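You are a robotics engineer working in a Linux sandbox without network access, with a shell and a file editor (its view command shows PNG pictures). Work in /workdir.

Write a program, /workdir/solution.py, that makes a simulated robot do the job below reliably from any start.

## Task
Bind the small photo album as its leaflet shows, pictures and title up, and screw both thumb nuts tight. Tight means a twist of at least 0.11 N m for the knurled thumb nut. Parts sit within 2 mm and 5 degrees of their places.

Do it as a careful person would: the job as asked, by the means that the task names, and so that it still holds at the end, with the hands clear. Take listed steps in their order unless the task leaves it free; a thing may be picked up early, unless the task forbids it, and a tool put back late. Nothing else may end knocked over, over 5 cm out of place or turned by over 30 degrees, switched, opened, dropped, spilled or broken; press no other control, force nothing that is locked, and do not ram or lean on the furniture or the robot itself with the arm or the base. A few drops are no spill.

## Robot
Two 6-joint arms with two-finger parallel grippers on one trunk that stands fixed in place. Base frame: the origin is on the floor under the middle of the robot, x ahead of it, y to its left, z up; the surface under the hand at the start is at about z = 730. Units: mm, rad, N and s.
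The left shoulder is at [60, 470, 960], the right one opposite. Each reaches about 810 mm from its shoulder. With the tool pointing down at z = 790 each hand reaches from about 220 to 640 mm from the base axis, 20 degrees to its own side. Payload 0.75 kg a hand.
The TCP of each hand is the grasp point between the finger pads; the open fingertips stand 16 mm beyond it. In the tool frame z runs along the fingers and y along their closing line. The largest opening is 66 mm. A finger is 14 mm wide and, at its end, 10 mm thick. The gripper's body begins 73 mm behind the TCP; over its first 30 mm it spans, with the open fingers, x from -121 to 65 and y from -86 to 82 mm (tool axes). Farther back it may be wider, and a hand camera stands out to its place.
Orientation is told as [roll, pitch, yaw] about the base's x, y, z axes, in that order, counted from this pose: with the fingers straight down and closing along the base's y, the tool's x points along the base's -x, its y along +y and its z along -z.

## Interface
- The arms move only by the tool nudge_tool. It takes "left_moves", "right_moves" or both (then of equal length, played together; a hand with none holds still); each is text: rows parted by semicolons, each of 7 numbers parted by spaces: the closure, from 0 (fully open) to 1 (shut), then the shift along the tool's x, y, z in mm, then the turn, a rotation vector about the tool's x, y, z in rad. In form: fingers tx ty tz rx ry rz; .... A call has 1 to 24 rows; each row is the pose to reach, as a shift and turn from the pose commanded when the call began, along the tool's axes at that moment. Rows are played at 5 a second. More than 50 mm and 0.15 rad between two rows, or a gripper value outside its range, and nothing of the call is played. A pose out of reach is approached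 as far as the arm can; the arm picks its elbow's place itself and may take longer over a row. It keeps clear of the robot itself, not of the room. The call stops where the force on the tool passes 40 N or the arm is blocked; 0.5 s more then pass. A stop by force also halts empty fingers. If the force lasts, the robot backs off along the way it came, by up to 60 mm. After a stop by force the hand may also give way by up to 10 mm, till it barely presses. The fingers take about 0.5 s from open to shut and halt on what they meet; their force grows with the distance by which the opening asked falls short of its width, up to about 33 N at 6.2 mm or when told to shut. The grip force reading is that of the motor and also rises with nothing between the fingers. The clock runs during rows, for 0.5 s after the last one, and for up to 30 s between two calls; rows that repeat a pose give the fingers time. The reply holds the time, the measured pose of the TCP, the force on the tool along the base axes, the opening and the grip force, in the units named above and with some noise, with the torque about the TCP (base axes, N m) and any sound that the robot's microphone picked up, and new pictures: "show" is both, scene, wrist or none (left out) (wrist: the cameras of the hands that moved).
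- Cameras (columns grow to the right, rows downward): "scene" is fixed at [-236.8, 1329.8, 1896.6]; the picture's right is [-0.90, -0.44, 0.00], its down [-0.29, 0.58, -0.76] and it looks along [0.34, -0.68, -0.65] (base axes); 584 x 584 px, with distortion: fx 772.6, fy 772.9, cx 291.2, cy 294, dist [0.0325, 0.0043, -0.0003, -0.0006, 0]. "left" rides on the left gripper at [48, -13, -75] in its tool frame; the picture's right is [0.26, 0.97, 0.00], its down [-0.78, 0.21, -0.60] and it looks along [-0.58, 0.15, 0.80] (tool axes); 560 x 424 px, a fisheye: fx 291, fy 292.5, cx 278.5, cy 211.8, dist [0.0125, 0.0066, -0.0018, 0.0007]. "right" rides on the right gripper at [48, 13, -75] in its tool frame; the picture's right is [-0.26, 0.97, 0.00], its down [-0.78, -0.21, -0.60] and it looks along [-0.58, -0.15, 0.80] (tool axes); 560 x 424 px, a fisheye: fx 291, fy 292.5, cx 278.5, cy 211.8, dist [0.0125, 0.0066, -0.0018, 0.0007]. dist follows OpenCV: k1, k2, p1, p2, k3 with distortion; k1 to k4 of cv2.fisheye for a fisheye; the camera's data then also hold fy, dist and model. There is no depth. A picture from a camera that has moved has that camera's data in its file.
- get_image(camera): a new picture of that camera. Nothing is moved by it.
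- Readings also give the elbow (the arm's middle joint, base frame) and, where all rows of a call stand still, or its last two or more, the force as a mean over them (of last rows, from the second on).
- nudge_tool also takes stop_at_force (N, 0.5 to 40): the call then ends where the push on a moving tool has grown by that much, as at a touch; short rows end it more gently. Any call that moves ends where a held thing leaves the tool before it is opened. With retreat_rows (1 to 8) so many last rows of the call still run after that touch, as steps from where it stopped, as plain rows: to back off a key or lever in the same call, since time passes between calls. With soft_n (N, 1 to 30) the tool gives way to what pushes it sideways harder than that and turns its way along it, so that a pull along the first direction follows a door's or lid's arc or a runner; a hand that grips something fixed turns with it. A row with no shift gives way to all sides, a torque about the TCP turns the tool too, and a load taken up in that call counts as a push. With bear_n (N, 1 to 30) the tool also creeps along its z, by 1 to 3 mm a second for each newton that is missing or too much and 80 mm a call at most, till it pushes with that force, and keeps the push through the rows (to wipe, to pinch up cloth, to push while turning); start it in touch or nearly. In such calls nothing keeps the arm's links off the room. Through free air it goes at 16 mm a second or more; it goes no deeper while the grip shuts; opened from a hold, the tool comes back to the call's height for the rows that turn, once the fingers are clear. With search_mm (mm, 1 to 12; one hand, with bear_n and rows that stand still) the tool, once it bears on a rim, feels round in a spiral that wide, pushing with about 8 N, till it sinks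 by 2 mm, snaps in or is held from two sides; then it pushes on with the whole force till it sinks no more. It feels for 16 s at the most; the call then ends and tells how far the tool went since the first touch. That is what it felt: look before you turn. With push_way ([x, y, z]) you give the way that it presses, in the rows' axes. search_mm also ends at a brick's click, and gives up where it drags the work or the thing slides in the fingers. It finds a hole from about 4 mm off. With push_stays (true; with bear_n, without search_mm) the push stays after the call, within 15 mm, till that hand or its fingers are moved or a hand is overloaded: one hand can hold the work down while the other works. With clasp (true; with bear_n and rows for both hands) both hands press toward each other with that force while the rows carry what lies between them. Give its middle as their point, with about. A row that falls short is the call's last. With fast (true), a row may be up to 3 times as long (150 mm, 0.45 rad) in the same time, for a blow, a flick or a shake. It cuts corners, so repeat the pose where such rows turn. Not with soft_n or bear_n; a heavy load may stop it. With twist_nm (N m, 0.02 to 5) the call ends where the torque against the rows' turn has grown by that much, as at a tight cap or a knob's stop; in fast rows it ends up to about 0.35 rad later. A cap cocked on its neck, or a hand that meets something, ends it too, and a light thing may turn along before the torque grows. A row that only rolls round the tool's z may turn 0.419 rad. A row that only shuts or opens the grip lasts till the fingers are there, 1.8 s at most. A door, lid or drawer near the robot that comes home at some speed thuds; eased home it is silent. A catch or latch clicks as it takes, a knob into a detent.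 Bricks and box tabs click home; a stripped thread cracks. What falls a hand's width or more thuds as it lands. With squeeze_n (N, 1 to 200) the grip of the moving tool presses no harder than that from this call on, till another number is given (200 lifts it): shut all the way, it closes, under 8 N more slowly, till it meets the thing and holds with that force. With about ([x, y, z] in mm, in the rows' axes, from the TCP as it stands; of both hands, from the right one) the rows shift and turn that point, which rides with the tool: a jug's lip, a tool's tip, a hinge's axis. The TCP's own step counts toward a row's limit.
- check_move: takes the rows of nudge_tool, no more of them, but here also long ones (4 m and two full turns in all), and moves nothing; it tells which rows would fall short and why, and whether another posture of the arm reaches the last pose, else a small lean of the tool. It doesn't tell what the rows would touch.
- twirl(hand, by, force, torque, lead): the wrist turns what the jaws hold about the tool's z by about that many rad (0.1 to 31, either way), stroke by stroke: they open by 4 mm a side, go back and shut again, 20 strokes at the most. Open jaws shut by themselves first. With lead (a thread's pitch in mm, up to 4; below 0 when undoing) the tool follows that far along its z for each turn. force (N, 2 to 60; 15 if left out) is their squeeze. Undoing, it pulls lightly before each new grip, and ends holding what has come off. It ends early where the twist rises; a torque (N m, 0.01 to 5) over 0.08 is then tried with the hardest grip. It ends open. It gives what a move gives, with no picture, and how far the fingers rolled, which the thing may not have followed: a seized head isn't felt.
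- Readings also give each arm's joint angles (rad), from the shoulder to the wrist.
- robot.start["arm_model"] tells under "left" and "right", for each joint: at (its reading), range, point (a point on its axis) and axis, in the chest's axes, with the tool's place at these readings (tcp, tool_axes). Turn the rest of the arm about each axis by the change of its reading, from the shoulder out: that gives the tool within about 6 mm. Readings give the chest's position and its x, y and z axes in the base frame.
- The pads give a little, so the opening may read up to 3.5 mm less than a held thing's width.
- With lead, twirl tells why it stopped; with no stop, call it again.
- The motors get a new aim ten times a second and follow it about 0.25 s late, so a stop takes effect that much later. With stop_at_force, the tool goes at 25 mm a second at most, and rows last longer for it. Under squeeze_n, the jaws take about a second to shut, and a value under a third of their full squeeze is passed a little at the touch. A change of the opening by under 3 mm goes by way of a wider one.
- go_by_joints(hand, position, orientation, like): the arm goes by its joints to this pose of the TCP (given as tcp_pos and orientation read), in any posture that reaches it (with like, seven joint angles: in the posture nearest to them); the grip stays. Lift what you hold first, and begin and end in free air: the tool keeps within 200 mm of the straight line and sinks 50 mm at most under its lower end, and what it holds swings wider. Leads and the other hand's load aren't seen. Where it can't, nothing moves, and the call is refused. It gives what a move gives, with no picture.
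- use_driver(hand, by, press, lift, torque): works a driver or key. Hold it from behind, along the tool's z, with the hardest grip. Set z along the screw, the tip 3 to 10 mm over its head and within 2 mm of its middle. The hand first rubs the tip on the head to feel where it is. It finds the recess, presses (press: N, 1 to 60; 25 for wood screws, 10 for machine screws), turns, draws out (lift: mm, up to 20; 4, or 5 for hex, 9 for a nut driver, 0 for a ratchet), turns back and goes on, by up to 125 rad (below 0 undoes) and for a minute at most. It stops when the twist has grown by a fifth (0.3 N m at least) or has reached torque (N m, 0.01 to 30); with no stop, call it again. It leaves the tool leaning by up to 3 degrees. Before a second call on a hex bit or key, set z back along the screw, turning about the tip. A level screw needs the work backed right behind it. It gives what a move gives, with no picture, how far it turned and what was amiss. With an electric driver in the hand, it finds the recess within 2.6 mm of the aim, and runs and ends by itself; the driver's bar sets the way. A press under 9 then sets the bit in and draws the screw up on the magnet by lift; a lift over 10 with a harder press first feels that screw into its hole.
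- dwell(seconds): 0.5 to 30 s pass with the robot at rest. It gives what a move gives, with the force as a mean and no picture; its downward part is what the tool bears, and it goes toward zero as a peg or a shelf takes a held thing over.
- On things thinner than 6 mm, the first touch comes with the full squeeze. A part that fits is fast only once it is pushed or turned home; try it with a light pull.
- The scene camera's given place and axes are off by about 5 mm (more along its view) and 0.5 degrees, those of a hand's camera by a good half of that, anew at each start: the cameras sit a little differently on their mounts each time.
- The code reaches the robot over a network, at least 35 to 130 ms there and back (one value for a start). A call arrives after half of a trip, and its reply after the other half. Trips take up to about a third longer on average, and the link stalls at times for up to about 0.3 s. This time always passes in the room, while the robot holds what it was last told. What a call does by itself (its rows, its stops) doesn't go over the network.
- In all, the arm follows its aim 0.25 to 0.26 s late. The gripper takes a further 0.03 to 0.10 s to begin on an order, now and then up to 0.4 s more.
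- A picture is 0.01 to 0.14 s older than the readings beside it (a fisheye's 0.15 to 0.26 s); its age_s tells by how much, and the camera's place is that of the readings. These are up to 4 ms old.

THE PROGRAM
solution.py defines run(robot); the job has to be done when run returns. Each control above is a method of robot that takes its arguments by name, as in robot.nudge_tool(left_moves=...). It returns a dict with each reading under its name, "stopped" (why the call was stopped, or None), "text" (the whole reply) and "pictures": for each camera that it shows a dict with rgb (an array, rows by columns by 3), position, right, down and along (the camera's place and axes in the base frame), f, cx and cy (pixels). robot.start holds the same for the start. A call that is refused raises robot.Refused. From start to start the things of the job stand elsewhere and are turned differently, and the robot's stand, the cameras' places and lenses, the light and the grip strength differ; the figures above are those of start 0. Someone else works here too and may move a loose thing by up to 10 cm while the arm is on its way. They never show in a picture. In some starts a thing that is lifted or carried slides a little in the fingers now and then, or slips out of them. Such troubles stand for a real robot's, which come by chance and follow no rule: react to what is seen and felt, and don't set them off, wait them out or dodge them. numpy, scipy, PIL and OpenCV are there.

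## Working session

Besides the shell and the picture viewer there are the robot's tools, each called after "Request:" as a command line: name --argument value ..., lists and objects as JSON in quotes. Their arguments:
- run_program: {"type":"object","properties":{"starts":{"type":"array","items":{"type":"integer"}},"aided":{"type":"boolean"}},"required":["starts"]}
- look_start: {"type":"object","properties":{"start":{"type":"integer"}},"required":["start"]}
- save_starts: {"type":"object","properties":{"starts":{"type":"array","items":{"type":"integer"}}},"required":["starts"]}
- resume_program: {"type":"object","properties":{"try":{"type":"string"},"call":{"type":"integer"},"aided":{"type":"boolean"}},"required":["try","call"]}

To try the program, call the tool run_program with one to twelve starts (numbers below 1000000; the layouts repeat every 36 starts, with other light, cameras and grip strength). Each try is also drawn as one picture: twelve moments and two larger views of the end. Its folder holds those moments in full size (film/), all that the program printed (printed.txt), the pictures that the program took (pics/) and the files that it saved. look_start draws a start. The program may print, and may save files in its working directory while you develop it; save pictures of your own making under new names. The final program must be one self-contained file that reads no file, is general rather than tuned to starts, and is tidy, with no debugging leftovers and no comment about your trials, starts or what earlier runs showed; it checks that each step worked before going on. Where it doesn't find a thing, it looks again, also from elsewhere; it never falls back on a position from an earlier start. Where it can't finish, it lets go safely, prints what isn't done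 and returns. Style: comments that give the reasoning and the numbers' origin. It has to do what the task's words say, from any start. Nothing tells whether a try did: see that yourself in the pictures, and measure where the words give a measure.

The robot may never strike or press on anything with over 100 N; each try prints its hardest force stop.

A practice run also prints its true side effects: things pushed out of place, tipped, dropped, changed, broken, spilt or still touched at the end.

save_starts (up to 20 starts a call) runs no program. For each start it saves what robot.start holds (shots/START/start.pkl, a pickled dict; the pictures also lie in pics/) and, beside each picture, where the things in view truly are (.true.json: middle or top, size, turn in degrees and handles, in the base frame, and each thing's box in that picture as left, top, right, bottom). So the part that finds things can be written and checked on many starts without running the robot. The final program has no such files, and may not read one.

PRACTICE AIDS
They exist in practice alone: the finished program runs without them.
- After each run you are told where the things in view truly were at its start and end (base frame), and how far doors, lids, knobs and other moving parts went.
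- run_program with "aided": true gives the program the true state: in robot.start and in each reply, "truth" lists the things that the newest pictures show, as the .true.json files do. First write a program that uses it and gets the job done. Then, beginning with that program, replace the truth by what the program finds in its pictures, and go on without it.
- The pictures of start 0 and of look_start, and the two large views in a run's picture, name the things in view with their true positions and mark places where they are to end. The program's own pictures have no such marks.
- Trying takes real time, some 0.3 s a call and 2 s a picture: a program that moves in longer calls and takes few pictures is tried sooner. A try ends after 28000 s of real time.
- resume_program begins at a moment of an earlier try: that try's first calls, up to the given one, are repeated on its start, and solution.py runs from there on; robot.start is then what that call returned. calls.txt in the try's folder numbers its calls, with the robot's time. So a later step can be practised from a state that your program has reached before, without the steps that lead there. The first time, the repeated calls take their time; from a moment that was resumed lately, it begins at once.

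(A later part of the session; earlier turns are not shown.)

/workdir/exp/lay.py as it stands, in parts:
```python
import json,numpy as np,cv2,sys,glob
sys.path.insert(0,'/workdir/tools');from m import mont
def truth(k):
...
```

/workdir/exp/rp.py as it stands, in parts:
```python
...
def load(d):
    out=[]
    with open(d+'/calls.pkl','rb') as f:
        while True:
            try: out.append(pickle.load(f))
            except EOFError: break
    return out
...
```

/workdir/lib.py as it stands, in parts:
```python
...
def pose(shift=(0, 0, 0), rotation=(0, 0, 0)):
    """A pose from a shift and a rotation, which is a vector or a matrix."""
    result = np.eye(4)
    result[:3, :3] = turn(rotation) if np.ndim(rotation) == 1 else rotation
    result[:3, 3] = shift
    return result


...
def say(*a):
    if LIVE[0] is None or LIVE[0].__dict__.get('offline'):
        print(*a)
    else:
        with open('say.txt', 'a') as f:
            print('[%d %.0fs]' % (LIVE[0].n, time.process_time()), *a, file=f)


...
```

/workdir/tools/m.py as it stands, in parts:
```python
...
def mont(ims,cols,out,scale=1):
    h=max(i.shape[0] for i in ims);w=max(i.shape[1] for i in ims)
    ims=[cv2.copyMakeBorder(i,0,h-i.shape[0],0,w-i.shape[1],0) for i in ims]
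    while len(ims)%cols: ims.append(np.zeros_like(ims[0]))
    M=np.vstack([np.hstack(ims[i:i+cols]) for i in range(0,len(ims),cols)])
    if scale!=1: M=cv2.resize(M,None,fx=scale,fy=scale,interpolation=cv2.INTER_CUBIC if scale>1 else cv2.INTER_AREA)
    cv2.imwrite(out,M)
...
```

Request:
run_program --starts '[3,6,10,11]'

```text
start 3: the program ran to its end; ended at 1639 s after 890 calls; force stops 6, the hardest at 46 N; side effects: al cover is still touched; al nut1 is still touched; picture: runs/020_start3/film.png
truly, at the start (base frame, mm): blue album page middle [503.0, 135.0, 748.0], turned -1.0 degrees; album spacer middle [277.0, 323.0, 747.0], turned 70.0 degrees; orange album page middle [516.0, -107.0, 748.0], turned -129.0 degrees; album spacer middle [336.0, 375.0, 743.0], turned 71.0 degrees; yellow album page middle [437.0, 215.0, 750.0], turned -180.0 degrees; album spacer middle [371.0, 281.0, 748.0], turned -90.0 degrees; green album page middle [321.0, -139.0, 737.0], turned 178.0 degrees; album spacer middle [444.0, 340.0, 731.0], turned 92.0 degrees; album front cover middle [527.0, 45.0, 748.0], turned 12.0 degrees; knurled thumb nut middle [641.0, -145.0, 737.0], turned -130.0 degrees; knurled thumb nut middle [414.0, 66.0, 737.0], turned -55.0 degrees; spacer rest middle [350.0, 281.0, 738.0], turned -1.0 degrees; album back cover middle [335.0, 0.0, 762.0], turned -90.0 degrees; pink mailer right inner wall middle [373.0, 444.0, 731.0], turned to 0.0 degrees (shut 90.0, open 0.0); pink mailer right wall top middle [373.0, 474.0, 731.0], turned to 0.0 degrees (shut 90.0, open 0.0); page rest middle [520.0, 34.0, 738.0], turned -91.0 degrees
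truly, at the end (base frame, mm): blue album page middle [273.0, -549.0, 961.0], turned 29.0 degrees; album spacer middle [269.0, -530.0, 980.0], turned 29.0 degrees; orange album page middle [274.0, -550.0, 966.0], turned 29.0 degrees; album spacer middle [266.0, -530.0, 970.0], turned -151.0 degrees; yellow album page middle [277.0, -550.0, 970.0], turned 29.0 degrees; album spacer middle [267.0, -530.0, 975.0], turned -151.0 degrees; green album page middle [278.0, -549.0, 975.0], turned 29.0 degrees; album spacer middle [264.0, -530.0, 966.0], turned 29.0 degrees; album front cover middle [280.0, -549.0, 979.0], turned 29.0 degrees; knurled thumb nut middle [356.0, 61.0, 751.0], turned 133.0 degrees; knurled thumb nut middle [324.0, -503.0, 969.0], turned -91.0 degrees; album back cover middle [277.0, -549.0, 972.0], turned 29.0 degrees; pink mailer right front ear middle [299.0, 515.0, 732.0], turned to 0.0 degrees (shut 90.0, open 0.0); pink mailer right outer wall middle [374.0, 505.0, 731.0], turned to -0.0 degrees (shut 90.0, open 0.0); pink mailer right wall top middle [374.0, 474.0, 731.0], turned to 0.0 degrees (shut 90.0, open 0.0); pink mailer right inner wall middle [373.0, 444.0, 732.0], turned to 0.0 degrees (shut 90.0, open 0.0)
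truly, parts that move: pink mailer right inner wall turns from 90 (shut) to 0 (open) degrees: 0 at the start, 0 to 0 on the way, 0 at the end; pink mailer right wall top turns from 90 (shut) to 0 (open) degrees: 0 at the start, 0 to 0 on the way, 0 at the end; pink mailer right back ear turns from 90 (shut) to 0 (open) degrees: 0 at the start, 0 to 0 on the way, 0 at the end; pink mailer right front ear turns from 90 (shut) to 0 (open) degrees: -0 at the start, -0 to -0 on the way, 0 at the end; pink mailer right outer wall turns from 90 (shut) to 0 (open) degrees: -0 at the start, -0 to -0 on the way, -0 at the end; pink mailer right lid wing turns from 90 (shut) to 0 (open) degrees: 0 at the start, 0 to 0 on the way, 0 at the end
9 [60.0] setbacks 9 calls 890 cpu 121

start 6: the program ran to its end; ended at 1356 s after 760 calls; force stops 2, the hardest at 40 N; side effects: al back tipped; al orange is still touched; picture: runs/020_start6/film.png
truly, at the start (base frame, mm): blue album page middle [469.0, 52.0, 747.0], turned 179.0 degrees; album spacer middle [274.0, 178.0, 739.0], turned 97.0 degrees; orange album page middle [532.0, -200.0, 748.0], turned 2.0 degrees; album spacer middle [421.0, 325.0, 747.0], turned 114.0 degrees; yellow album page middle [363.0, 323.0, 751.0], turned 63.0 degrees; album spacer middle [318.0, 369.0, 747.0], turned -63.0 degrees; green album page middle [529.0, -111.0, 748.0], turned 2.0 degrees; album spacer middle [588.0, 208.0, 740.0], turned -101.0 degrees; album front cover middle [527.0, -22.0, 748.0], turned 2.0 degrees; knurled thumb nut middle [271.0, 61.0, 737.0], turned -149.0 degrees; knurled thumb nut middle [381.0, -139.0, 737.0], turned -104.0 degrees; album back cover middle [335.0, 0.0, 762.0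], turned -90.0 degrees; spacer rest middle [388.0, 296.0, 738.0], turned 25.0 degrees; page rest middle [527.0, -22.0, 738.0], turned -88.0 degrees; pink mailer right inner wall middle [369.0, 418.0, 731.0], turned to -0.0 degrees (shut 90.0, open 0.0); pink mailer right wall top middle [369.0, 448.0, 731.0], turned to -0.0 degrees (shut 90.0, open 0.0)
truly, at the end (base frame, mm): blue album page middle [263.0, 19.0, 747.0], turned -80.0 degrees; album spacer middle [389.0, 5.0, 731.0], turned -90.0 degrees; orange album page middle [402.0, -498.0, 937.0], turned -180.0 degrees; album spacer middle [421.0, 325.0, 747.0], turned 114.0 degrees; yellow album page middle [363.0, 323.0, 751.0], turned 63.0 degrees; album spacer middle [318.0, 369.0, 747.0], turned -63.0 degrees; green album page middle [590.0, -133.0, 746.0], turned 52.0 degrees; album spacer middle [393.0, -2.0, 734.0], turned -93.0 degrees; album front cover middle [528.0, -22.0, 748.0], turned 2.0 degrees; knurled thumb nut middle [381.0, -139.0, 737.0], turned -104.0 degrees; pink mailer right front ear middle [294.0, 489.0, 731.0], turned to -0.0 degrees (shut 90.0, open 0.0); pink mailer right outer wall middle [369.0, 479.0, 731.0], turned to -0.0 degrees (shut 90.0, open 0.0); pink mailer right wall top middle [369.0, 448.0, 731.0], turned to -0.0 degrees (shut 90.0, open 0.0); pink mailer right inner wall middle [369.0, 418.0, 731.0], turned to -0.0 degrees (shut 90.0, open 0.0); pink mailer front wall middle [293.0, 595.0, 731.0], turned to 0.0 degrees (shut 90.0, open 0.0); pink mailer middle [369.0, 595.0, 731.0], turned -90.0 degrees
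truly, parts that move: pink mailer right inner wall turns from 90 (shut) to 0 (open) degrees: -0 at the start, -0 to -0 on the way, -0 at the end; pink mailer right wall top turns from 90 (shut) to 0 (open) degrees: -0 at the start, -0 to -0 on the way, -0 at the end; pink mailer right front ear turns from 90 (shut) to 0 (open) degrees: -0 at the start, -0 to -0 on the way, -0 at the end; pink mailer right outer wall turns from 90 (shut) to 0 (open) degrees: -0 at the start, -0 to -0 on the way, -0 at the end; pink mailer right back ear turns from 90 (shut) to 0 (open) degrees: 0 at the start, 0 to 0 on the way, 0 at the end; pink mailer right lid wing turns from 90 (shut) to 0 (open) degrees: 0 at the start, 0 to 0 on the way, 0 at the end; pink mailer front wall turns from 90 (shut) to 0 (open) degrees: 0 at the start, 0 to 0 on the way, 0 at the end
2 [] setbacks 9 calls 760 cpu 131

start 10: the program ran to its end; ended at 2577 s after 1389 calls; force stops 2, the hardest at 40 N; side effects: al back tipped; al back is still touched; al cover is still touched; al nut1 is still touched; picture: runs/020_start10/film.png
truly, at the start (base frame, mm): blue album page middle [443.0, 388.0, 741.0], turned -89.0 degrees; album spacer middle [280.0, 284.0, 747.0], turned -80.0 degrees; orange album page middle [458.0, 73.0, 746.0], turned 108.0 degrees; album spacer middle [324.0, 291.0, 747.0], turned -81.0 degrees; yellow album page middle [298.0, 247.0, 751.0], turned -106.0 degrees; album spacer middle [367.0, 298.0, 747.0], turned -81.0 degrees; green album page middle [511.0, -185.0, 744.0], turned 82.0 degrees; album spacer middle [476.0, 97.0, 747.0], turned 53.0 degrees; album front cover middle [569.0, 240.0, 744.0], turned -93.0 degrees; knurled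 thumb nut middle [406.0, -25.0, 737.0], turned -41.0 degrees; knurled thumb nut middle [269.0, -46.0, 737.0], turned -147.0 degrees; spacer rest middle [346.0, 295.0, 738.0], turned 9.0 degrees; album back cover middle [335.0, 0.0, 762.0], turned -90.0 degrees; pink mailer right inner wall middle [369.0, 418.0, 731.0], turned to -0.0 degrees (shut 90.0, open 0.0); pink mailer right wall top middle [369.0, 448.0, 731.0], turned to -0.0 degrees (shut 90.0, open 0.0); pink mailer right outer wall middle [369.0, 479.0, 731.0], turned to -0.0 degrees (shut 90.0, open 0.0)
truly, at the end (base frame, mm): blue album page middle [57.0, 108.0, 168.0], turned -21.0 degrees; album spacer middle [50.0, 85.0, 157.0], turned 158.0 degrees; orange album page middle [58.0, 107.0, 163.0], turned -21.0 degrees; album spacer middle [49.0, 86.0, 162.0], turned 159.0 degrees; yellow album page middle [58.0, 106.0, 158.0], turned -21.0 degrees; album spacer middle [51.0, 88.0, 171.0], turned 159.0 degrees; green album page middle [57.0, 104.0, 153.0], turned -21.0 degrees; album spacer middle [50.0, 87.0, 167.0], turned 159.0 degrees; album front cover middle [57.0, 104.0, 149.0], turned -22.0 degrees; knurled thumb nut middle [333.0, -62.0, 751.0], turned -46.0 degrees; knurled thumb nut middle [105.0, 61.0, 148.0], turned 141.0 degrees; pink mailer right front ear middle [298.0, 488.0, 732.0], turned to -0.0 degrees (shut 90.0, open 0.0); pink mailer right outer wall middle [373.0, 479.0, 732.0], turned to -0.1 degrees (shut 90.0, open 0.0); pink mailer right wall top middle [373.0, 448.0, 732.0], turned to -0.0 degrees (shut 90.0, open 0.0); pink mailer right inner wall middle [374.0, 418.0, 732.0], turned to 0.2 degrees (shut 90.0, open 0.0); pink mailer front wall middle [295.0, 594.0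, 732.0], turned to -0.0 degrees (shut 90.0, open 0.0)
truly, parts that move: pink mailer right inner wall turns from 90 (shut) to 0 (open) degrees: -0 at the start, -0 to 0.2 on the way, 0.2 at the end; pink mailer right wall top turns from 90 (shut) to 0 (open) degrees: -0 at the start, -0.1 to -0 on the way, -0 at the end; pink mailer right outer wall turns from 90 (shut) to 0 (open) degrees: -0 at the start, -0.1 to -0 on the way, -0.1 at the end; pink mailer right front ear turns from 90 (shut) to 0 (open) degrees: -0 at the start, -0 to -0 on the way, -0 at the end; pink mailer right back ear turns from 90 (shut) to 0 (open) degrees: -0 at the start, -0.2 to -0 on the way, -0.1 at the end; pink mailer right lid wing turns from 90 (shut) to 0 (open) degrees: 0 at the start, 0 to 0.1 on the way, 0.1 at the end; pink mailer front wall turns from 90 (shut) to 0 (open) degrees: 0 at the start, 0 to 0 on the way, -0 at the end; pink mailer back wall turns from 90 (shut) to 0 (open) degrees: -0.3 at the start, -0.3 to -0.3 on the way, -0.3 at the end
9 [] setbacks 5 calls 1389 cpu 207

start 11: the program ran to its end; ended at 1541 s after 804 calls; force stops 1, the hardest at 40 N; side effects: none; picture: runs/020_start11/film.png
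truly, at the start (base frame, mm): blue album page middle [283.0, 344.0, 751.0], turned -1.0 degrees; album spacer middle [463.0, 398.0, 731.0], turned -138.0 degrees; orange album page middle [377.0, -126.0, 744.0], turned -153.0 degrees; album spacer middle [271.0, 328.0, 747.0], turned -97.0 degrees; yellow album page middle [485.0, 356.0, 743.0], turned 76.0 degrees; album spacer middle [315.0, 323.0, 747.0], turned -97.0 degrees; green album page middle [525.0, 91.0, 744.0], turned 87.0 degrees; album spacer middle [359.0, 317.0, 747.0], turned -97.0 degrees; album front cover middle [411.0, 123.0, 748.0], turned -63.0 degrees; knurled thumb nut middle [229.0, 175.0, 737.0], turned 159.0 degrees; knurled thumb nut middle [544.0, 11.0, 737.0], turned 58.0 degrees; album back cover middle [285.0, 100.0, 762.0], turned -90.0 degrees; page rest middle [450.0, 82.0, 738.0], turned -87.0 degrees; spacer rest middle [293.0, 325.0, 738.0], turned -7.0 degrees; pink mailer right inner wall middle [320.0, 518.0, 731.0], turned to -0.0 degrees (shut 90.0, open 0.0); pink mailer right wall top middle [320.0, 548.0, 731.0], turned to -0.0 degrees (shut 90.0, open 0.0)
truly, at the end (base frame, mm): blue album page middle [428.0, 75.0, 752.0], turned 171.0 degrees; album spacer middle [425.0, 54.0, 763.0], turned -9.0 degrees; orange album page middle [428.0, 74.0, 757.0], turned 171.0 degrees; album spacer middle [425.0, 53.0, 768.0], turned 171.0 degrees; yellow album page middle [428.0, 75.0, 762.0], turned 171.0 degrees; album spacer middle [425.0, 53.0, 758.0], turned 171.0 degrees; green album page middle [428.0, 75.0, 767.0], turned 171.0 degrees; album spacer middle [424.0, 53.0, 753.0], turned 171.0 degrees; album front cover middle [428.0, 75.0, 772.0], turned 171.0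 degrees; knurled thumb nut middle [307.0, 40.0, 751.0], turned -89.0 degrees; knurled thumb nut middle [587.0, 13.0, 738.0], turned -171.0 degrees; pink mailer right inner wall middle [320.0, 518.0, 731.0], turned to -0.0 degrees (shut 90.0, open 0.0); pink mailer right wall top middle [320.0, 548.0, 731.0], turned to -0.0 degrees (shut 90.0, open 0.0); pink mailer right outer wall middle [320.0, 579.0, 731.0], turned to -0.0 degrees (shut 90.0, open 0.0); pink mailer right back ear middle [395.0, 589.0, 731.0], turned to 0.0 degrees (shut 90.0, open 0.0); pink mailer right front ear middle [244.0, 589.0, 731.0], turned to -0.0 degrees (shut 90.0, open 0.0)
truly, parts that move: pink mailer right inner wall turns from 90 (shut) to 0 (open) degrees: -0 at the start, -0 to -0 on the way, -0 at the end; pink mailer right wall top turns from 90 (shut) to 0 (open) degrees: -0 at the start, -0 to -0 on the way, -0 at the end; pink mailer right outer wall turns from 90 (shut) to 0 (open) degrees: -0 at the start, -0 to -0 on the way, -0 at the end; pink mailer right back ear turns from 90 (shut) to 0 (open) degrees: 0 at the start, 0 to 0 on the way, 0 at the end; pink mailer right lid wing turns from 90 (shut) to 0 (open) degrees: 0 at the start, 0 to 0 on the way, 0 at the end; pink mailer right front ear turns from 90 (shut) to 0 (open) degrees: -0 at the start, -0 to -0 on the way, -0 at the end; pink mailer back wall turns from 90 (shut) to 0 (open) degrees: -0 at the start, -0 to -0 on the way, -0 at the end
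9 [] setbacks 3 calls 804 cpu 137
```

```bash
cd /workdir && for k in 3 10 11; do echo == $k; sed -n '/DONE front/,$p' runs/020_start$k/say.txt | grep -v "hold\|scene:\|anew\|trim" | head -34 | cut -c1-190 | sed 's/  */ /g'; done
```

```text
== 3
[441 68s] DONE front cover
[441 70s] PLAN Grasp thumb nut left cost 0.6 at [417.2 69.4 730.5 -2.7 0.8 -0. ] n48 off 1 tilt -10 lift 0.0 direct
[454 74s] down [-0.4 1. 1.2 -0. -0.3 -0.3]
[455 74s] closed 17.1 [ 0.1 0.4 1.8 0.1 -0.2 -0.4]
[469 75s] over [-0.2 0.3 -3.4 0. -0.2 -0. ]
[471 75s] in [-0.6 0.4 -3.9 -0. -0.2 -0. ] (array([0.71]), array([-0.43]))
[478 75s] PLACED thumb nut (array([-0.4, -0.6, 1.8, -0. , 6.8, 89.6]), 59, np.float64(0.92))
[493 76s] 0 free [-0.16 -0.5 -0.66] [ 1.03 0.21 -1.53] lag 7 [0.18, -0.18, 0.06] [-5.0, -6.9, 7.0] 16.1 32.0
[504 76s] 1 free [ 1.04 0.7 -0.72] [ 1.54 1. -1.7 ] lag 7 [-0.05, -0.06, 0.06] [-3.5, -6.0, 6.4] 16.5 31.6
[515 76s] 2 free [ 0.06 0.18 -0.67] [ 1.18 -0.23 -0.36] lag 6 [-0.02, -0.02, 0.02] [-0.3, -1.5, -0.6] 16.9 31.6
[526 77s] 3 free [-0.41 -0.47 1.19] [ 1.29 -0.76 1.42] lag 6 [0.08, -0.21, 0.05] [1.0, 0.2, -0.4] 16.7 31.7
[536 77s] 4 free [1.29 0.43 2.05] [1.59 0.53 2.65] lag 6 [-0.25, 0.16, 0.01] [2.0, 2.8, 0.4] 16.5 31.7
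[548 77s] 5 free [ 0.4 -0.28 -0.04] [ 0.8 -0.38 0.06] lag 9 [-0.2, 0.06, 0.04] [0.7, 2.4, -0.1] 16.8 31.6
[558 77s] 6 free [ 0.71 -0.19 0.97] [-0.21 0.02 0.56] lag 17 [-0.13, 0.01, 0.19] [0.7, 2.3, 0.6] 16.1 32.2
[566 77s] ! nudge_tool stopped in row 3 (right hand): the torque grew by the amount asked; the commanded pose is now the measured one []
[566 77s] 7 STOP [0.19 0.22 1.07] [0.49 0.02 1.18] at 2.60
[574 77s] ! nudge_tool stopped in row 3 (right hand): the torque grew by the amount asked; the commanded pose is now the measured one []
[574 77s] 8 STOP [0.68 0.13 1.49] [2.77 0.54 1.23] at 2.53
[579 78s] ! nudge_tool stopped in row 5 (right hand): the held thing left the tool; the commanded pose is now the measured one []
[579 78s] SETBACK the right hand was stopped in row 5 (right hand): the held thing left the tool; the commanded pose is now the measured one
[603 81s] ! nudge_tool stopped in row 3 (right hand): the torque grew by the amount asked; the commanded pose is now the measured one []
[603 81s] 0 STOP [-0.17 0.19 -0.37] [ 0.73 0.51 -1.13] at 2.56
[611 81s] ! nudge_tool stopped in row 3 (right hand): the torque grew by the amount asked; the commanded pose is now the measured one []
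[611 81s] 1 STOP [ 0.92 0.51 -0.83] [ 1.93 0.71 -1.21] at 2.54
[616 81s] slip lag 9 [-0.19, 0.24, 0.12] 31.9 []
[617 81s] slip lag 10 [0.07, -0.01, 0.09] 31.9 []
[619 81s] DONE thumb nut
[619 82s] PLAN Grasp thumb nut right cost 3.7 at [ 647. -140.6 728.9 -1.2 1.4 0. ] n108 off -2 tilt 30 lift 0.9 direct
[631 83s] down [-0.1 1.1 -0.3 0.1 0.3 -0.5]
[632 83s] closed 16.1 [-1.2 2.2 0.2 -0.2 0.1 -0.8]
[644 84s] over [-0. -0.4 3.3 0.5 0.2 0.1]
[646 84s] SETBACK the thumb nut isn't to be seen in the fingers
[649 84s] lay down [424. 8. 730. 0. 0. -75.]
[660 85s] PLAN Grasp thumb nut left cost 0.4 at [424. 8. 730. 0. 0. -75.] n51 off -0 tilt 5 lift 0.0 direct
== 10
[950 144s] DONE front cover
[952 145s] PLAN Grasp thumb nut right cost 0.0 at [268.7 -49.4 729.6 -0. 0.3 0. ] n52 off -0 tilt -0 lift 0.0 direct
[963 149s] down [ 0. -1.5 0.2 1.2 -0.2 -0.5]
[964 149s] closed 16.8 [-0.7 -0.8 1. 0.9 -0.4 -0.5]
[974 149s] over [-0.1 -0.5 3.2 -0.1 0. 0.1]
[976 150s] in [-1.4 0.1 -2.6 0.1 0.5 0. ] (array([1.36]), array([0.93]))
[983 150s] PLACED thumb nut (array([ 0.9, -2.2, -1.7, -10.3, -2.3, 59.9]), 53, np.float64(0.83))
[998 151s] 0 free [-0.95 0.17 -3.51] [ 0.28 0.94 -4.44] lag 0 [-0.23, 0.1, 0.02] [0.4, -2.3, 5.7] 16.7 29.2
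[1012 151s] 1 free [-0.6 0.34 2.96] [0.11 0.44 2.06] lag 5 [0.13, -0.13, 0.02] [-4.2, -7.3, 6.4] 16.6 28.6
[1025 151s] 2 free [-0.87 0.38 -1.31] [-0.47 -0.22 -1.52] lag 6 [-0.09, 0.08, 0.04] [5.1, 6.8, 0.2] 16.0 28.2
[1037 151s] 3 free [-1.68 -0.35 0.27] [-0.68 -0.76 0.16] lag 9 [-0.12, -0.03, 0.03] [-1.1, -1.5, 0.8] 16.6 29.1
[1050 151s] 4 free [-0.58 0.27 0.58] [-0.47 0.44 0.76] lag 1 [-0.14, 0.09, 0.03] [2.1, 2.3, 0.2] 16.9 28.9
[1062 152s] 5 free [ 0.21 -0.05 1.26] [0.43 1.03 1.54] lag 3 [-0.08, 0.0, 0.06] [2.3, 2.1, -0.3] 16.8 28.7
[1074 152s] 6 free [-0.28 0.03 0.65] [-1.06 0.52 0.74] lag 12 [-0.12, -0.01, 0.14] [-1.3, -3.2, 0.1] 16.7 28.7
[1085 152s] ! nudge_tool stopped in row 3 (right hand): the held thing left the tool; the commanded pose is now the measured one []
[1085 152s] SETBACK the right hand was stopped in row 3 (right hand): the held thing left the tool; the commanded pose is now the measured one
[1096 155s] PLAN Grasp thumb nut right cost 0.0 at [354.8 -62.5 771.7 -7.8 2.7 -0.2] n56 off -0 tilt 5 lift 0.0 direct
[1106 158s] down [ 0.6 0.8 -1.2 -0. -0.4 -0.1]
[1107 158s] closed 16.2 [ 0.5 0.7 -0.9 -0. -0.4 -0.1]
[1123 159s] over [ 0.4 1. 1.7 -0.9 0.6 -0.8]
[1125 159s] in [-0.3 0.4 -4.1 -1. 0.7 -1. ] (array([0.48]), array([-0.58]))
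[1132 160s] PLACED thumb nut (array([ 3. , 1.1, 0.9, -4.9, 8. , 89.8]), 59, np.float64(0.93))
[1132 161s] PLAN Grasp thumb nut right cost 0.0 at [356.8 -64.9 777.4 1.9 8.2 0.1] n59 off 0 tilt 5 lift 0.0 direct
[1144 163s] down [ 0.4 -0.1 -0.8 -0.2 0.3 -0.5]
[1145 163s] closed 16.9 [-0.3 0.1 0.2 -0.1 0. -0.5]
[1155 164s] over [ 0.3 0.3 2.4 0.1 -0.3 -0.5]
[1157 164s] in [ 0.1 1.6 -3.9 0.1 -0.1 -0.6] (array([1.61]), array([-0.35]))
[1164 164s] PLACED thumb nut (array([ 2.9, 6.8, 0.7, 2.8, -3.9, 90. ]), 53, np.float64(0.83))
[1164 166s] PLAN Grasp thumb nut right cost 0.0 at [362.5 -64.8 777.2 -0.7 -4.2 0. ] n52 off -0 tilt -0 lift 0.0 direct
[1176 169s] down [-0.9 -0.1 0.6 -0.6 0. -0.5]
[1177 169s] closed 16.9 [-1.6 -0.6 1.7 -0.6 -0.4 -0.5]
[1185 169s] SETBACK the thumb nut isn't to be seen in the fingers
[1188 170s] lay down [256. -4. 730. 0. 0. 180.]
[1193 170s] ! nudge_tool stopped in row 8 (right hand): the force on the tool passed its limit at 40 N (the readings are from after the stop); the commanded pose is now the me []
== 11
[436 62s] DONE front cover
[436 62s] search for thumb nut
[480 74s] PLAN Grasp thumb nut left cost 1.9 at [543.6 14.1 730.6 -1.2 -1.4 0. ] n119 off -1 tilt 25 lift 0.0 direct
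[493 77s] down [ 0.6 0.8 -0. -0. -0.2 -0.2]
[494 77s] closed 17.2 [ 0.2 1. 0.2 -0. -0.3 -0.2]
[498 77s] ! nudge_tool stopped in row 1 (left hand): the held thing left the tool; the commanded pose is now the measured one []
[498 77s] SETBACK the left hand was stopped in row 1 (left hand): the held thing left the tool; the commanded pose is now the measured one
[507 81s] PLAN Grasp thumb nut left cost 3.5 at [227.7 175.9 726.8 4.1 0.1 0. ] n95 off -1 tilt 10 lift 4.1 direct
[519 84s] down [-0.3 -0.3 -0.7 0.2 -1. 0.4]
[520 84s] closed 17.0 [-0.1 0.1 -0.7 0.2 -1. 0.2]
[522 85s] lay down [ 364. 92. 730. 0. 0. -105.]
[533 87s] PLAN Grasp thumb nut left cost 0.0 at [ 364. 92. 730. 0. 0. -105.] n43 off 0 tilt -0 lift 0.0 direct
[548 91s] down [-0.8 -1.4 1.5 0.5 -0.9 -0.4]
[549 91s] closed 16.4 [-0.4 -0.9 1.5 0.3 -0.9 -0.3]
[559 91s] over [-0.2 -0.3 4.5 -0. 0.1 -0.1]
[561 91s] in [-0.8 0.9 -1.7 -0. -0.1 -0.2] (array([1.19]), array([1.84]))
[565 92s] over [ 0.3 0.4 4.1 -0.1 0. -0.1]
[567 92s] in [ 2.2 1.2 2.3 0.1 -0.5 -0.1] (array([2.55]), array([5.8]))
[571 92s] over [-1.8 -0.5 3.3 -0.5 -0. -0.2]
[573 92s] in [-0.1 1.2 0. -0.1 -0.4 -0.1] (array([1.22]), array([3.52]))
[577 93s] over [ 1.9 -0. 4.4 0.2 0. 0.2]
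[579 93s] in [ 3.9 2.3 2.7 0.7 -0.6 0.3] (array([4.56]), array([6.23]))
[585 93s] over [ 0.5 1.4 4.1 0.1 0.2 -0.9]
[587 93s] in [ 0.9 3.1 2.9 0.5 0.1 -1. ] (array([3.18]), array([6.4]))
[596 93s] over [ 0.1 -0.9 2.9 -0.3 -0.3 0.2]
[598 94s] in [ 1.7 0.3 2.4 -0.1 -0.9 0.3] (array([1.77]), array([5.87]))
[600 95s] lay down [ 364. 92. 732.7 0. 0. -105. ]
[605 95s] ! nudge_tool stopped in row 5 (left hand): the force on the tool passed its limit at 40 N (the readings are from after the stop); the commanded pose is now the mea []
[605 95s] SETBACK the left hand was stopped in row 5 (left hand): the force on the tool passed its limit at 40 N (the readings are from after the stop); the commanded pose is now the measure
[608 96s] lay down [ 364. 92. 732.7 0. 0. -105. ]
[612 96s] ! nudge_tool stopped in row 5 (left hand): the held thing left the tool; the commanded pose is now the measured one []
[612 96s] SETBACK the left hand was stopped in row 5 (left hand): the held thing left the tool; the commanded pose is now the measured one
[623 99s] PLAN Grasp thumb nut left cost 0.0 at [366.9 64.7 777.9 -1.8 -4.1 0.1] n58 off -0 tilt -0 lift 0.0 direct
[638 101s] down [ 0.1 -0.7 -0.1 0.1 0.3 0.1]
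```

```bash
cd /workdir && cat > tools/lg.sh <<'EOF'
#!/bin/bash
# lg.sh RUNDIR from to [pattern to drop]
awk -v a=$2 -v b=$3 '{n=substr($1,2)+0} n>=a && n<=b' /workdir/runs/$1/say.txt | grep -v "${4:-hold\|scene:\|anew\|trim\|closed}" | sed 's/^\[\([0-9]*\) [0-9]*s\]/\1/; s/  */ /g; s/array(//g; s/np.float64(//g; s/\[ /[/g; s/ \]/]/g; s/; the commanded pose.*//; s/(the readings.*//' | cut -c1-${W:-170}
EOF
chmod +x tools/lg.sh; tools/lg.sh 020_start6 60 760 | head -90
```

```text
69 down [1.3 0.5 0.2 0.3 0.6 -0.4]
81 over [0.5 0.3 1.9 0.1 -0.1 0.1]
83 in [-0.5 0.1 -9.6 0.1 -0.1 0.2] ([0.53, 0.62]), [22.3 , 22.53]))
84 low [0.4 -0.1 3.4 -0.1 -0. -0.1] lift 3.7
91 PLACED blue page ([0.8, 0.7, -1.4, 1.4, -0.3, -0.1]), 308, 0.81))
91 DONE blue page
91 PLAN Grasp spacer left cost 0.4 at [586.8 207.4 737.5 2.1 30.4 78.9] n281 off 25 tilt 4 lift 0.0 direct
104 down [0.8 -1.9 0.7 0.2 -0.2 -0.2]
117 over [0.3 0.2 1.4 0.2 -0.1 0.1]
119 in [-0.5 -0.8 -6.1 -0. 1.7 0.1] ([1.01, 0.8]), [25.69, 22.06]))
120 low [0.4 -0.9 3.4 -0.1 -0.3 0.] lift 4.0
127 PLACED spacer None
134 PLAN Grasp spacer left cost 0.6 at [271.1 178.1 734.9 -5.7 1.8 97.4] n310 off 25 tilt 5 lift 0.0 direct
146 down [-1.8 1.1 1.1 -0.1 -0.2 -0.3]
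162 over [-0.5 -0.2 5.2 -0.6 0.3 0.]
164 in [-0.8 -0.4 -9.9 -0.6 0.4 0.2] ([0.93, 0.79]), [20.52, 19.65]))
165 low [1.1 -0.4 7.9 -0. -0. -0.] lift 7.3
172 PLACED spacer ([1.2, -0.4, 7.5, -0.5, -0.2, -0.1]), 168, 0.82))
172 press down ([1.25, 1.28]), [7.3 , 7.74]))
181 DONE spacer
181 PLAN Grasp orange page right cost 0.1 at [529.9 -200.5 743.2 -1.2 0.2 1.7] n398 off 15 tilt -5 lift 0.0 direct
192 down [-0.4 0.8 0.9 0.2 -0.4 0.2]
195 lay down [529.7 -204.4 746. 0. 0. -178.5]
206 PLAN Grasp orange page right cost 0.0 at [529.7 -204.4 746. 0. 0. -178.5] n290 off 15 tilt -0 lift 0.0 direct
217 down [0.3 0.5 -0.9 -0.1 0. -0.4]
230 over [0.1 0.2 0.7 0.1 0.3 0.2]
232 in [-0.2 0.2 -8.8 -0.1 0.4 0.1] ([0.27, 0.42]), [18.59, 17.71]))
233 low [0.4 -0.7 7.9 0.1 0.2 0.3] lift 2.9
240 PLACED orange page ([0.7, -4.7, 1.5, -0.8, -4.6, 2.9]), 255, 0.74))
240 PLAN Grasp orange page right cost 0.1 at [327.8 -1.4 754.5 -4.6 0.6 -87.] n254 off 25 tilt 0 lift 0.0 direct
250 down [-0.4 -2.1 -5.6 0.1 -0.2 0.1]
261 over [0.4 -0.3 3.1 1.4 -0.5 0.]
263 in [0.4 -1. -10.6 2. -0.6 -0.] ([1.06, 1.1]), [16.55, 17.7]))
264 low [-1.1 2. 5.3 0.6 0.3 0.1] lift 0.0
271 PLACED orange page None
278 PLAN Grasp orange page right cost 8.7 at [351.8 -3.5 749.5 0.5 -6.4 -79.3] n369 off 75 tilt 29 lift 5.3 
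290 down [1. -0.1 0.6 0.4 0.3 -0.6]
293 lay down [509.5 108.4 746. 0. 0. -163.5]
306 PLAN Grasp orange page left cost 0.5 at [509.5 108.4 746. 0. 0. -163.5] n228 off 15 tilt -5 lift 0.0 direct
317 down [-1. -0.7 1.2 0.3 -0.3 0.1]
320 lay down [520.3 156.7 746. 0. 0. 1.5]
331 PLAN Grasp orange page left cost 0.1 at [520.3 156.7 746. 0. 0. 1.5] n289 off 15 tilt -0 lift 0.0 direct
342 down [1.5 0.5 1.6 -0.3 0.2 0.1]
345 lay down [520.3 156.7 746. 0. 0. 1.5]
355 PLAN Grasp orange page left cost 0.1 at [520.3 156.7 746. 0. 0. 1.5] n262 off 15 tilt -0 lift 0.0 direct
371 down [1. 0.5 0.3 -0.8 -0.1 -0.1]
381 over [-0. -0.1 4. -0.2 0.1 -0.]
383 in [-0.9 -0.6 -9.3 -0.2 0.1 -0.1] ([0.98, 1.05]), [17.67, 17.52]))
384 low [-0.5 -0.1 5.2 -0. 0.1 -0.1] lift 4.2
391 PLACED orange page ([-0.3, -0.4, -1.9, 0.7, -5.4, 0.2]), 287, 0.84))
394 PLAN Grasp orange page right cost 0.4 at [332.1 -0.4 751.1 -5.4 -0.7 -89.7] n286 off 35 tilt -0 lift 1.4 direct
406 down [-0.8 -0.7 -7.1 -0. -0.6 0.1]
421 over [-0.5 0.1 1.2 0.6 -0.1 0.1]
423 in [-0.6 0.3 -9. 0.9 0. -0.] ([0.74, 0.69]), [18.39, 18.36]))
424 low [-0.8 0.8 4.4 0.2 0.4 0.2] lift 0.0
431 PLACED orange page ([0. , 6.7, 0. , 2.7, -4.3, 2.3]), 248, 0.67))
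431 PLAN Grasp orange page right cost 0.4 at [339.2 -0.7 753. -4.2 -2.8 -87.7] n247 off 35 tilt 1 lift 1.5 direct
444 down [-3.4 -1.6 -4.8 -0.1 -0.8 0.4]
459 over [-0.8 0.4 1.7 0.5 0.3 0.]
461 in [-1.4 0.3 -9.4 0.6 0.4 -0.] ([1.41, 1.4]), [18.23, 17.48]))
462 low [0.1 0.5 3.5 0. 0.4 0.1] lift 0.0
469 PLACED orange page ([0.9, -3.4, 0.1, -2.2, -4.9, -2.8]), 265, 0.71))
469 PLAN Grasp orange page right cost 0.2 at [329.1 -1.6 753.1 -4.8 2.3 -92.6] n265 off 35 tilt 0 lift 0.5 direct
479 down [0.4 -1. -5. -0. -0.4 0.]
489 over [-0. -0.1 5. -0.1 0.2 -0.1]
491 in [0.1 0.3 -9.5 -0. 0.1 -0.1] ([0.44, 0.21]), [17.58, 17.35]))
492 low [-0.1 2.5 3.3 0.2 0.3 0.] lift 0.0
499 PLACED orange page ([1.8, 0.8, -1.4, -4.6, -3.1, -0.2]), 276, 0.74))
499 PLAN Grasp orange page right cost 1.2 at [333.3 -2.5 751.6 -3.1 4.6 -90.] n276 off 55 tilt 2 lift 3.4 direct
509 down [-1.2 0.1 -1.6 -0.1 0.1 -0.6]
512 lay down [529.3 -187.2 746.1 0. 0. -178.5]
522 PLAN Grasp orange page right cost 0.0 at [529.3 -187.2 746.1 0. 0. -178.5] n225 off 15 tilt -0 lift 0.0 direct
533 down [0.1 -0.9 0.5 -0.5 0.1 0.5]
543 over [-0. -0.1 4.5 0.1 -0.2 -0.2]
545 in [-0.1 -0. -9.8 -0.3 -0.2 -0.1] ([0.14, 0.14]), [16.91, 17.27]))
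546 low [-1.7 0.9 7.9 0. 0.2 -0.1] lift 4.1
553 PLACED orange page ([-1.6, 2.4, -0. , -12.5, -0.2, 1.3]), 236, 0.7))
553 PLAN Grasp orange page right cost 6.5 at [334.8 0.9 753. -0.4 12.5 -88.5] n236 off 5 tilt -5 lift 5.1 
560 PLAN Grasp orange page right cost 7.2 at [334.4 1.1 751.4 -0.7 10.8 -88.5] n277 off 75 tilt 5 lift 6.6 direct
570 PLAN Pull orange page left cost 7.6 at [334.2 1. 752.7 -0.4 11.8 -88.5] n261 off 73 tilt 32 [72.85 33.05 -0.]
580 PLAN Grasp orange page right cost 5.5 at [334.6 -0.3 750.8 -0.9 9.3 -88.3] n239 off 65 tilt 4 lift 6.1 direct
593 down [-0.1 -0.4 1.1 0.3 -0.2 -0.3]
608 over [-0.8 -0.7 3.1 -0. 0.7 -0.1]
610 in [-2.7 -0.7 -9.5 -0.8 0.9 -0.] ([2.73, 2.77]), [18.14, 16.19]))
611 low [-1.3 0.5 4.7 0.3 0.4 -0.] lift 1.6
618 PLACED orange page ([-1.2, 0.6, 0.3, -15. , 0.8, -0.2]), 196, 0.72))
618 PLAN Pull orange page right cost 7.7 at [333.1 0.5 753.3 0.8 15. -90.2] n196 off 73 tilt 32 [73.59 -31.38 -0.]
628 hook [1. -1.5 -3.2 0.7 0.1 -0.2]
629 ! nudge_tool stopped in row 12 (right hand): the force on the tool passed its limit at 40 N 
629 SETBACK the right hand was stopped in row 12 (right hand): the force on the tool passed its limit at 40 N 
```

View /workdir/runs/020_start6/film.png

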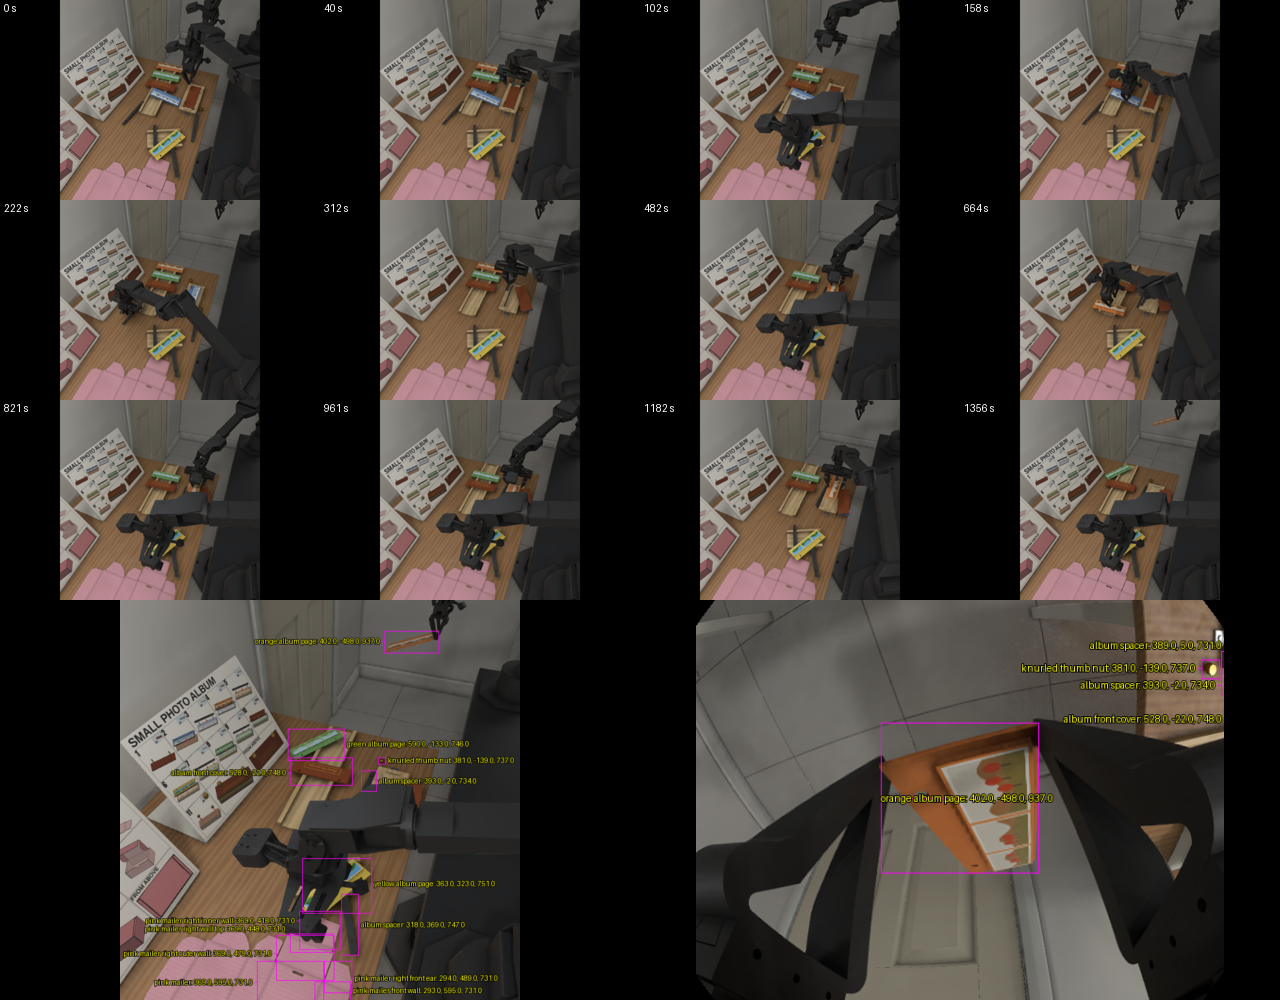

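```bash
cd /workdir && ls runs/020_start6/pics | grep png | awk -F_ '$1>100 && $1<136' | tr '\n' ' '; cat tools/m.py | head -20; tools/lg.sh 020_start6 100 127 zzz; cd exp; python rp.py ../runs/020_start6 118-125 | sed 's/  */ /g'
```

```text
101_left.png 106_left.png 112_left.png 115_left.png 122_left.png 124_left.png 133_left.png import cv2,numpy as np,sys
# usage: m.py out cols scale files...
def mont(ims,cols,out,scale=1):
    h=max(i.shape[0] for i in ims);w=max(i.shape[1] for i in ims)
    ims=[cv2.copyMakeBorder(i,0,h-i.shape[0],0,w-i.shape[1],0) for i in ims]
    while len(ims)%cols: ims.append(np.zeros_like(ims[0]))
    M=np.vstack([np.hstack(ims[i:i+cols]) for i in range(0,len(ims),cols)])
    if scale!=1: M=cv2.resize(M,None,fx=scale,fy=scale,interpolation=cv2.INTER_CUBIC if scale>1 else cv2.INTER_AREA)
    cv2.imwrite(out,M)
if __name__=='__main__':
    ims=[cv2.putText(cv2.imread(f),f.split('/')[-1][:-4],(5,15),0,.5,(0,255,255),1) for f in sys.argv[4:]]
    mont(ims,int(sys.argv[2]),sys.argv[1],float(sys.argv[3]))
103 trim 1 worst 0.38
104 down [0.8 -1.9 0.7 0.2 -0.2 -0.2]
105 closed 13.5 [0.8 -1.4 0.7 0.1 -0.4 -0.2]
107 hold [-0.2 -0.2 -1.6 0. 2.5 -0.6] n49 0.68 13.5
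111 hold [-0.1 -0.1 -0.5 0. -0.2 -0.] n48 0.66 13.5
114 hold [-0.2 -0.1 -0.4 0. -0.2 0.] n47 0.64 13.5
117 trim 3 worst 0.48
117 over [0.3 0.2 1.4 0.2 -0.1 0.1]
119 hold [0.1 -0. 0.1 0. 1.4 -0.1] n46 0.63 13.4
119 in [-0.5 -0.8 -6.1 -0. 1.7 0.1] ([1.01, 0.8]), [25.69, 22.06]))
120 low [0.4 -0.9 3.4 -0.1 -0.3 0.] lift 4.0
127 PLACED spacer None
118 l 5 daim [ 0.1 20.8 8.8 0. -21. -0. ] dq [ -0.6 10.5 7.2 0.8 -25.3 1.1] lead [-0.4 19.9 9. -0.1 -3.8 -0. ] dx [ 0.7 -0.7 -7.6] Fz 7.6
119 l 2 daim [0. 0. 0. 0. 0. 0.] dq [-0.7 -0.5 1.8 1.1 -3. -1.1] lead [ 0.3 20.5 7.2 -1.2 -0.8 1.1] dx [ 0.2 0. -0.2] Fz 6.5
120 l 6 daim [ 9.6 43.1 -38.4 -15.5 4. 14.1] dq [ 7.2 54.4 -34.7 -22.3 9.3 14.7] lead [ 2.7 9.3 3.5 5.7 -6.1 0.5] dx [ 0. 0.3 -19.8] Fz 2.6
121 l 2 daim [ -2.4 -18.1 1.3 -2.6 1.9 -1.2] dq [ 0.4 0.3 0.2 0. -0.5 0.4] lead [-0.1 -9.2 4.5 3.1 -3.8 -1.1] dx [-0.2 -0.1 -0.2] Fz -0.5
122 l 3 daim [0. 0. 0. 0. 0. 0.] dq [ 0.1 -0.1 -0.6 0. 0.7 0.1] lead [-0.2 -9.1 5.2 3.1 -4.5 -1.2] dx [-0. -0.1 0.2] Fz -0.3
123 l 8 daim [ -0.3 -101.7 -31.3 3.7 107.2 -7. ] dq [ 0.3 -81.9 -21.7 3.4 101.4 -2.1] lead [ -0.8 -28.9 -4.4 3.4 1.4 -6.1] dx [-0.4 -0.5 50.3] Fz -5.6
124 l 3 daim [0. 0. 0. 0. 0. 0.] dq [-0.4 -3.6 -4.1 1.2 1.5 0.1] lead [ -0.3 -25.3 -0.3 2.2 -0.1 -6.1] dx [ 0.8 -1.2 3.1] Fz -2.8
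125 l 2 daim [0. 0. 0. 0. 0. 0.] dq [-0.2 -0.2 -0.7 0. 0.9 -0.2] lead [ -0.2 -25.1 0.3 2.2 -1. -6. ] dx [ 0.1 -0. 0.3] Fz -1.5
```

```bash
cd /workdir && P=runs/020_start6/pics; python tools/m.py /tmp/a.png 2 1 $P/106_left.png $P/112_left.png $P/115_left.png $P/122_left.png; ls $P | grep png | awk -F_ '$1>90 && $1<140' | tr '\n' ' '; sed -n 112,130p runs/020_start6/calls.txt | cut -c1-100
```

```text
093_left.png 098_left.png 101_left.png 106_left.png 112_left.png 115_left.png 122_left.png 124_left.png 133_left.png 138_left.png 112 237.1 s nudge_tool
113 238.6 s nudge_tool
114 239.5 s nudge_tool
115 241.0 s nudge_tool
116 242.4 s nudge_tool
117 243.8 s nudge_tool
118 245.4 s nudge_tool
119 246.3 s nudge_tool
120 248.2 s nudge_tool
121 249.2 s nudge_tool
122 250.6 s nudge_tool
123 252.8 s nudge_tool
124 254.4 s nudge_tool
125 255.4 s nudge_tool
126 256.8 s nudge_tool
127 257.8 s nudge_tool
128 259.1 s nudge_tool
129 260.9 s nudge_tool
130 261.9 s nudge_tool
```

View /tmp/a.png

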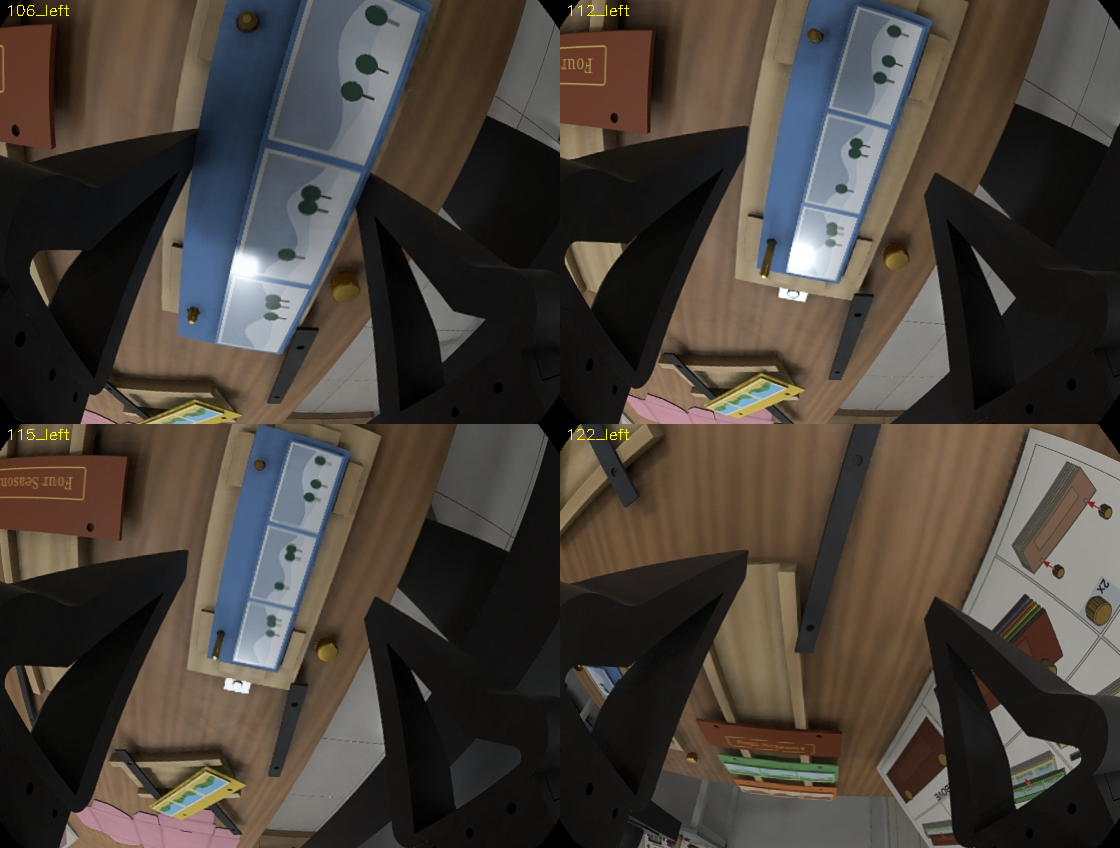

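```bash
cd /workdir && cat > tools/pc.py <<'EOF'
"""pc.py RUN cols scale n1 n2 ... (or a-b): montage of the pictures of these calls -> /tmp/a.png"""
import sys,pickle,glob,cv2
sys.path.insert(0,'/workdir/tools')
from m import mont
def files(run):
    d='/workdir/runs/'+run; ns=[]
    with open(d+'/calls.pkl','rb') as f:
        while True:
            try: n,_,_,r=pickle.load(f)
            except EOFError: break
            if n and r['pictures']: ns.append(n)
    fs=sorted([x for x in glob.glob(d+'/pics/*.png') if int(x.split('/')[-1].split('_')[0])>0],key=lambda x:int(x.split('/')[-1].split('_')[0]))
    assert len(fs)==len(ns),(len(fs),len(ns))
    return dict(zip(ns,fs))
if __name__=='__main__':
    F=files(sys.argv[1]); want=[]
    for a in sys.argv[4:]:
        lo,hi=map(int,(a+'-'+a).split('-')[:2]); want+=[n for n in F if lo<=n<=hi]
    print(want)
    mont([cv2.putText(cv2.imread(F[n]),str(n),(5,20),0,.7,(0,255,255),2) for n in want],int(sys.argv[2]),'/tmp/a.png',float(sys.argv[3]))
EOF
python tools/pc.py 020_start6 2 1 114-127
```

```text
[114, 119, 125, 127]
```

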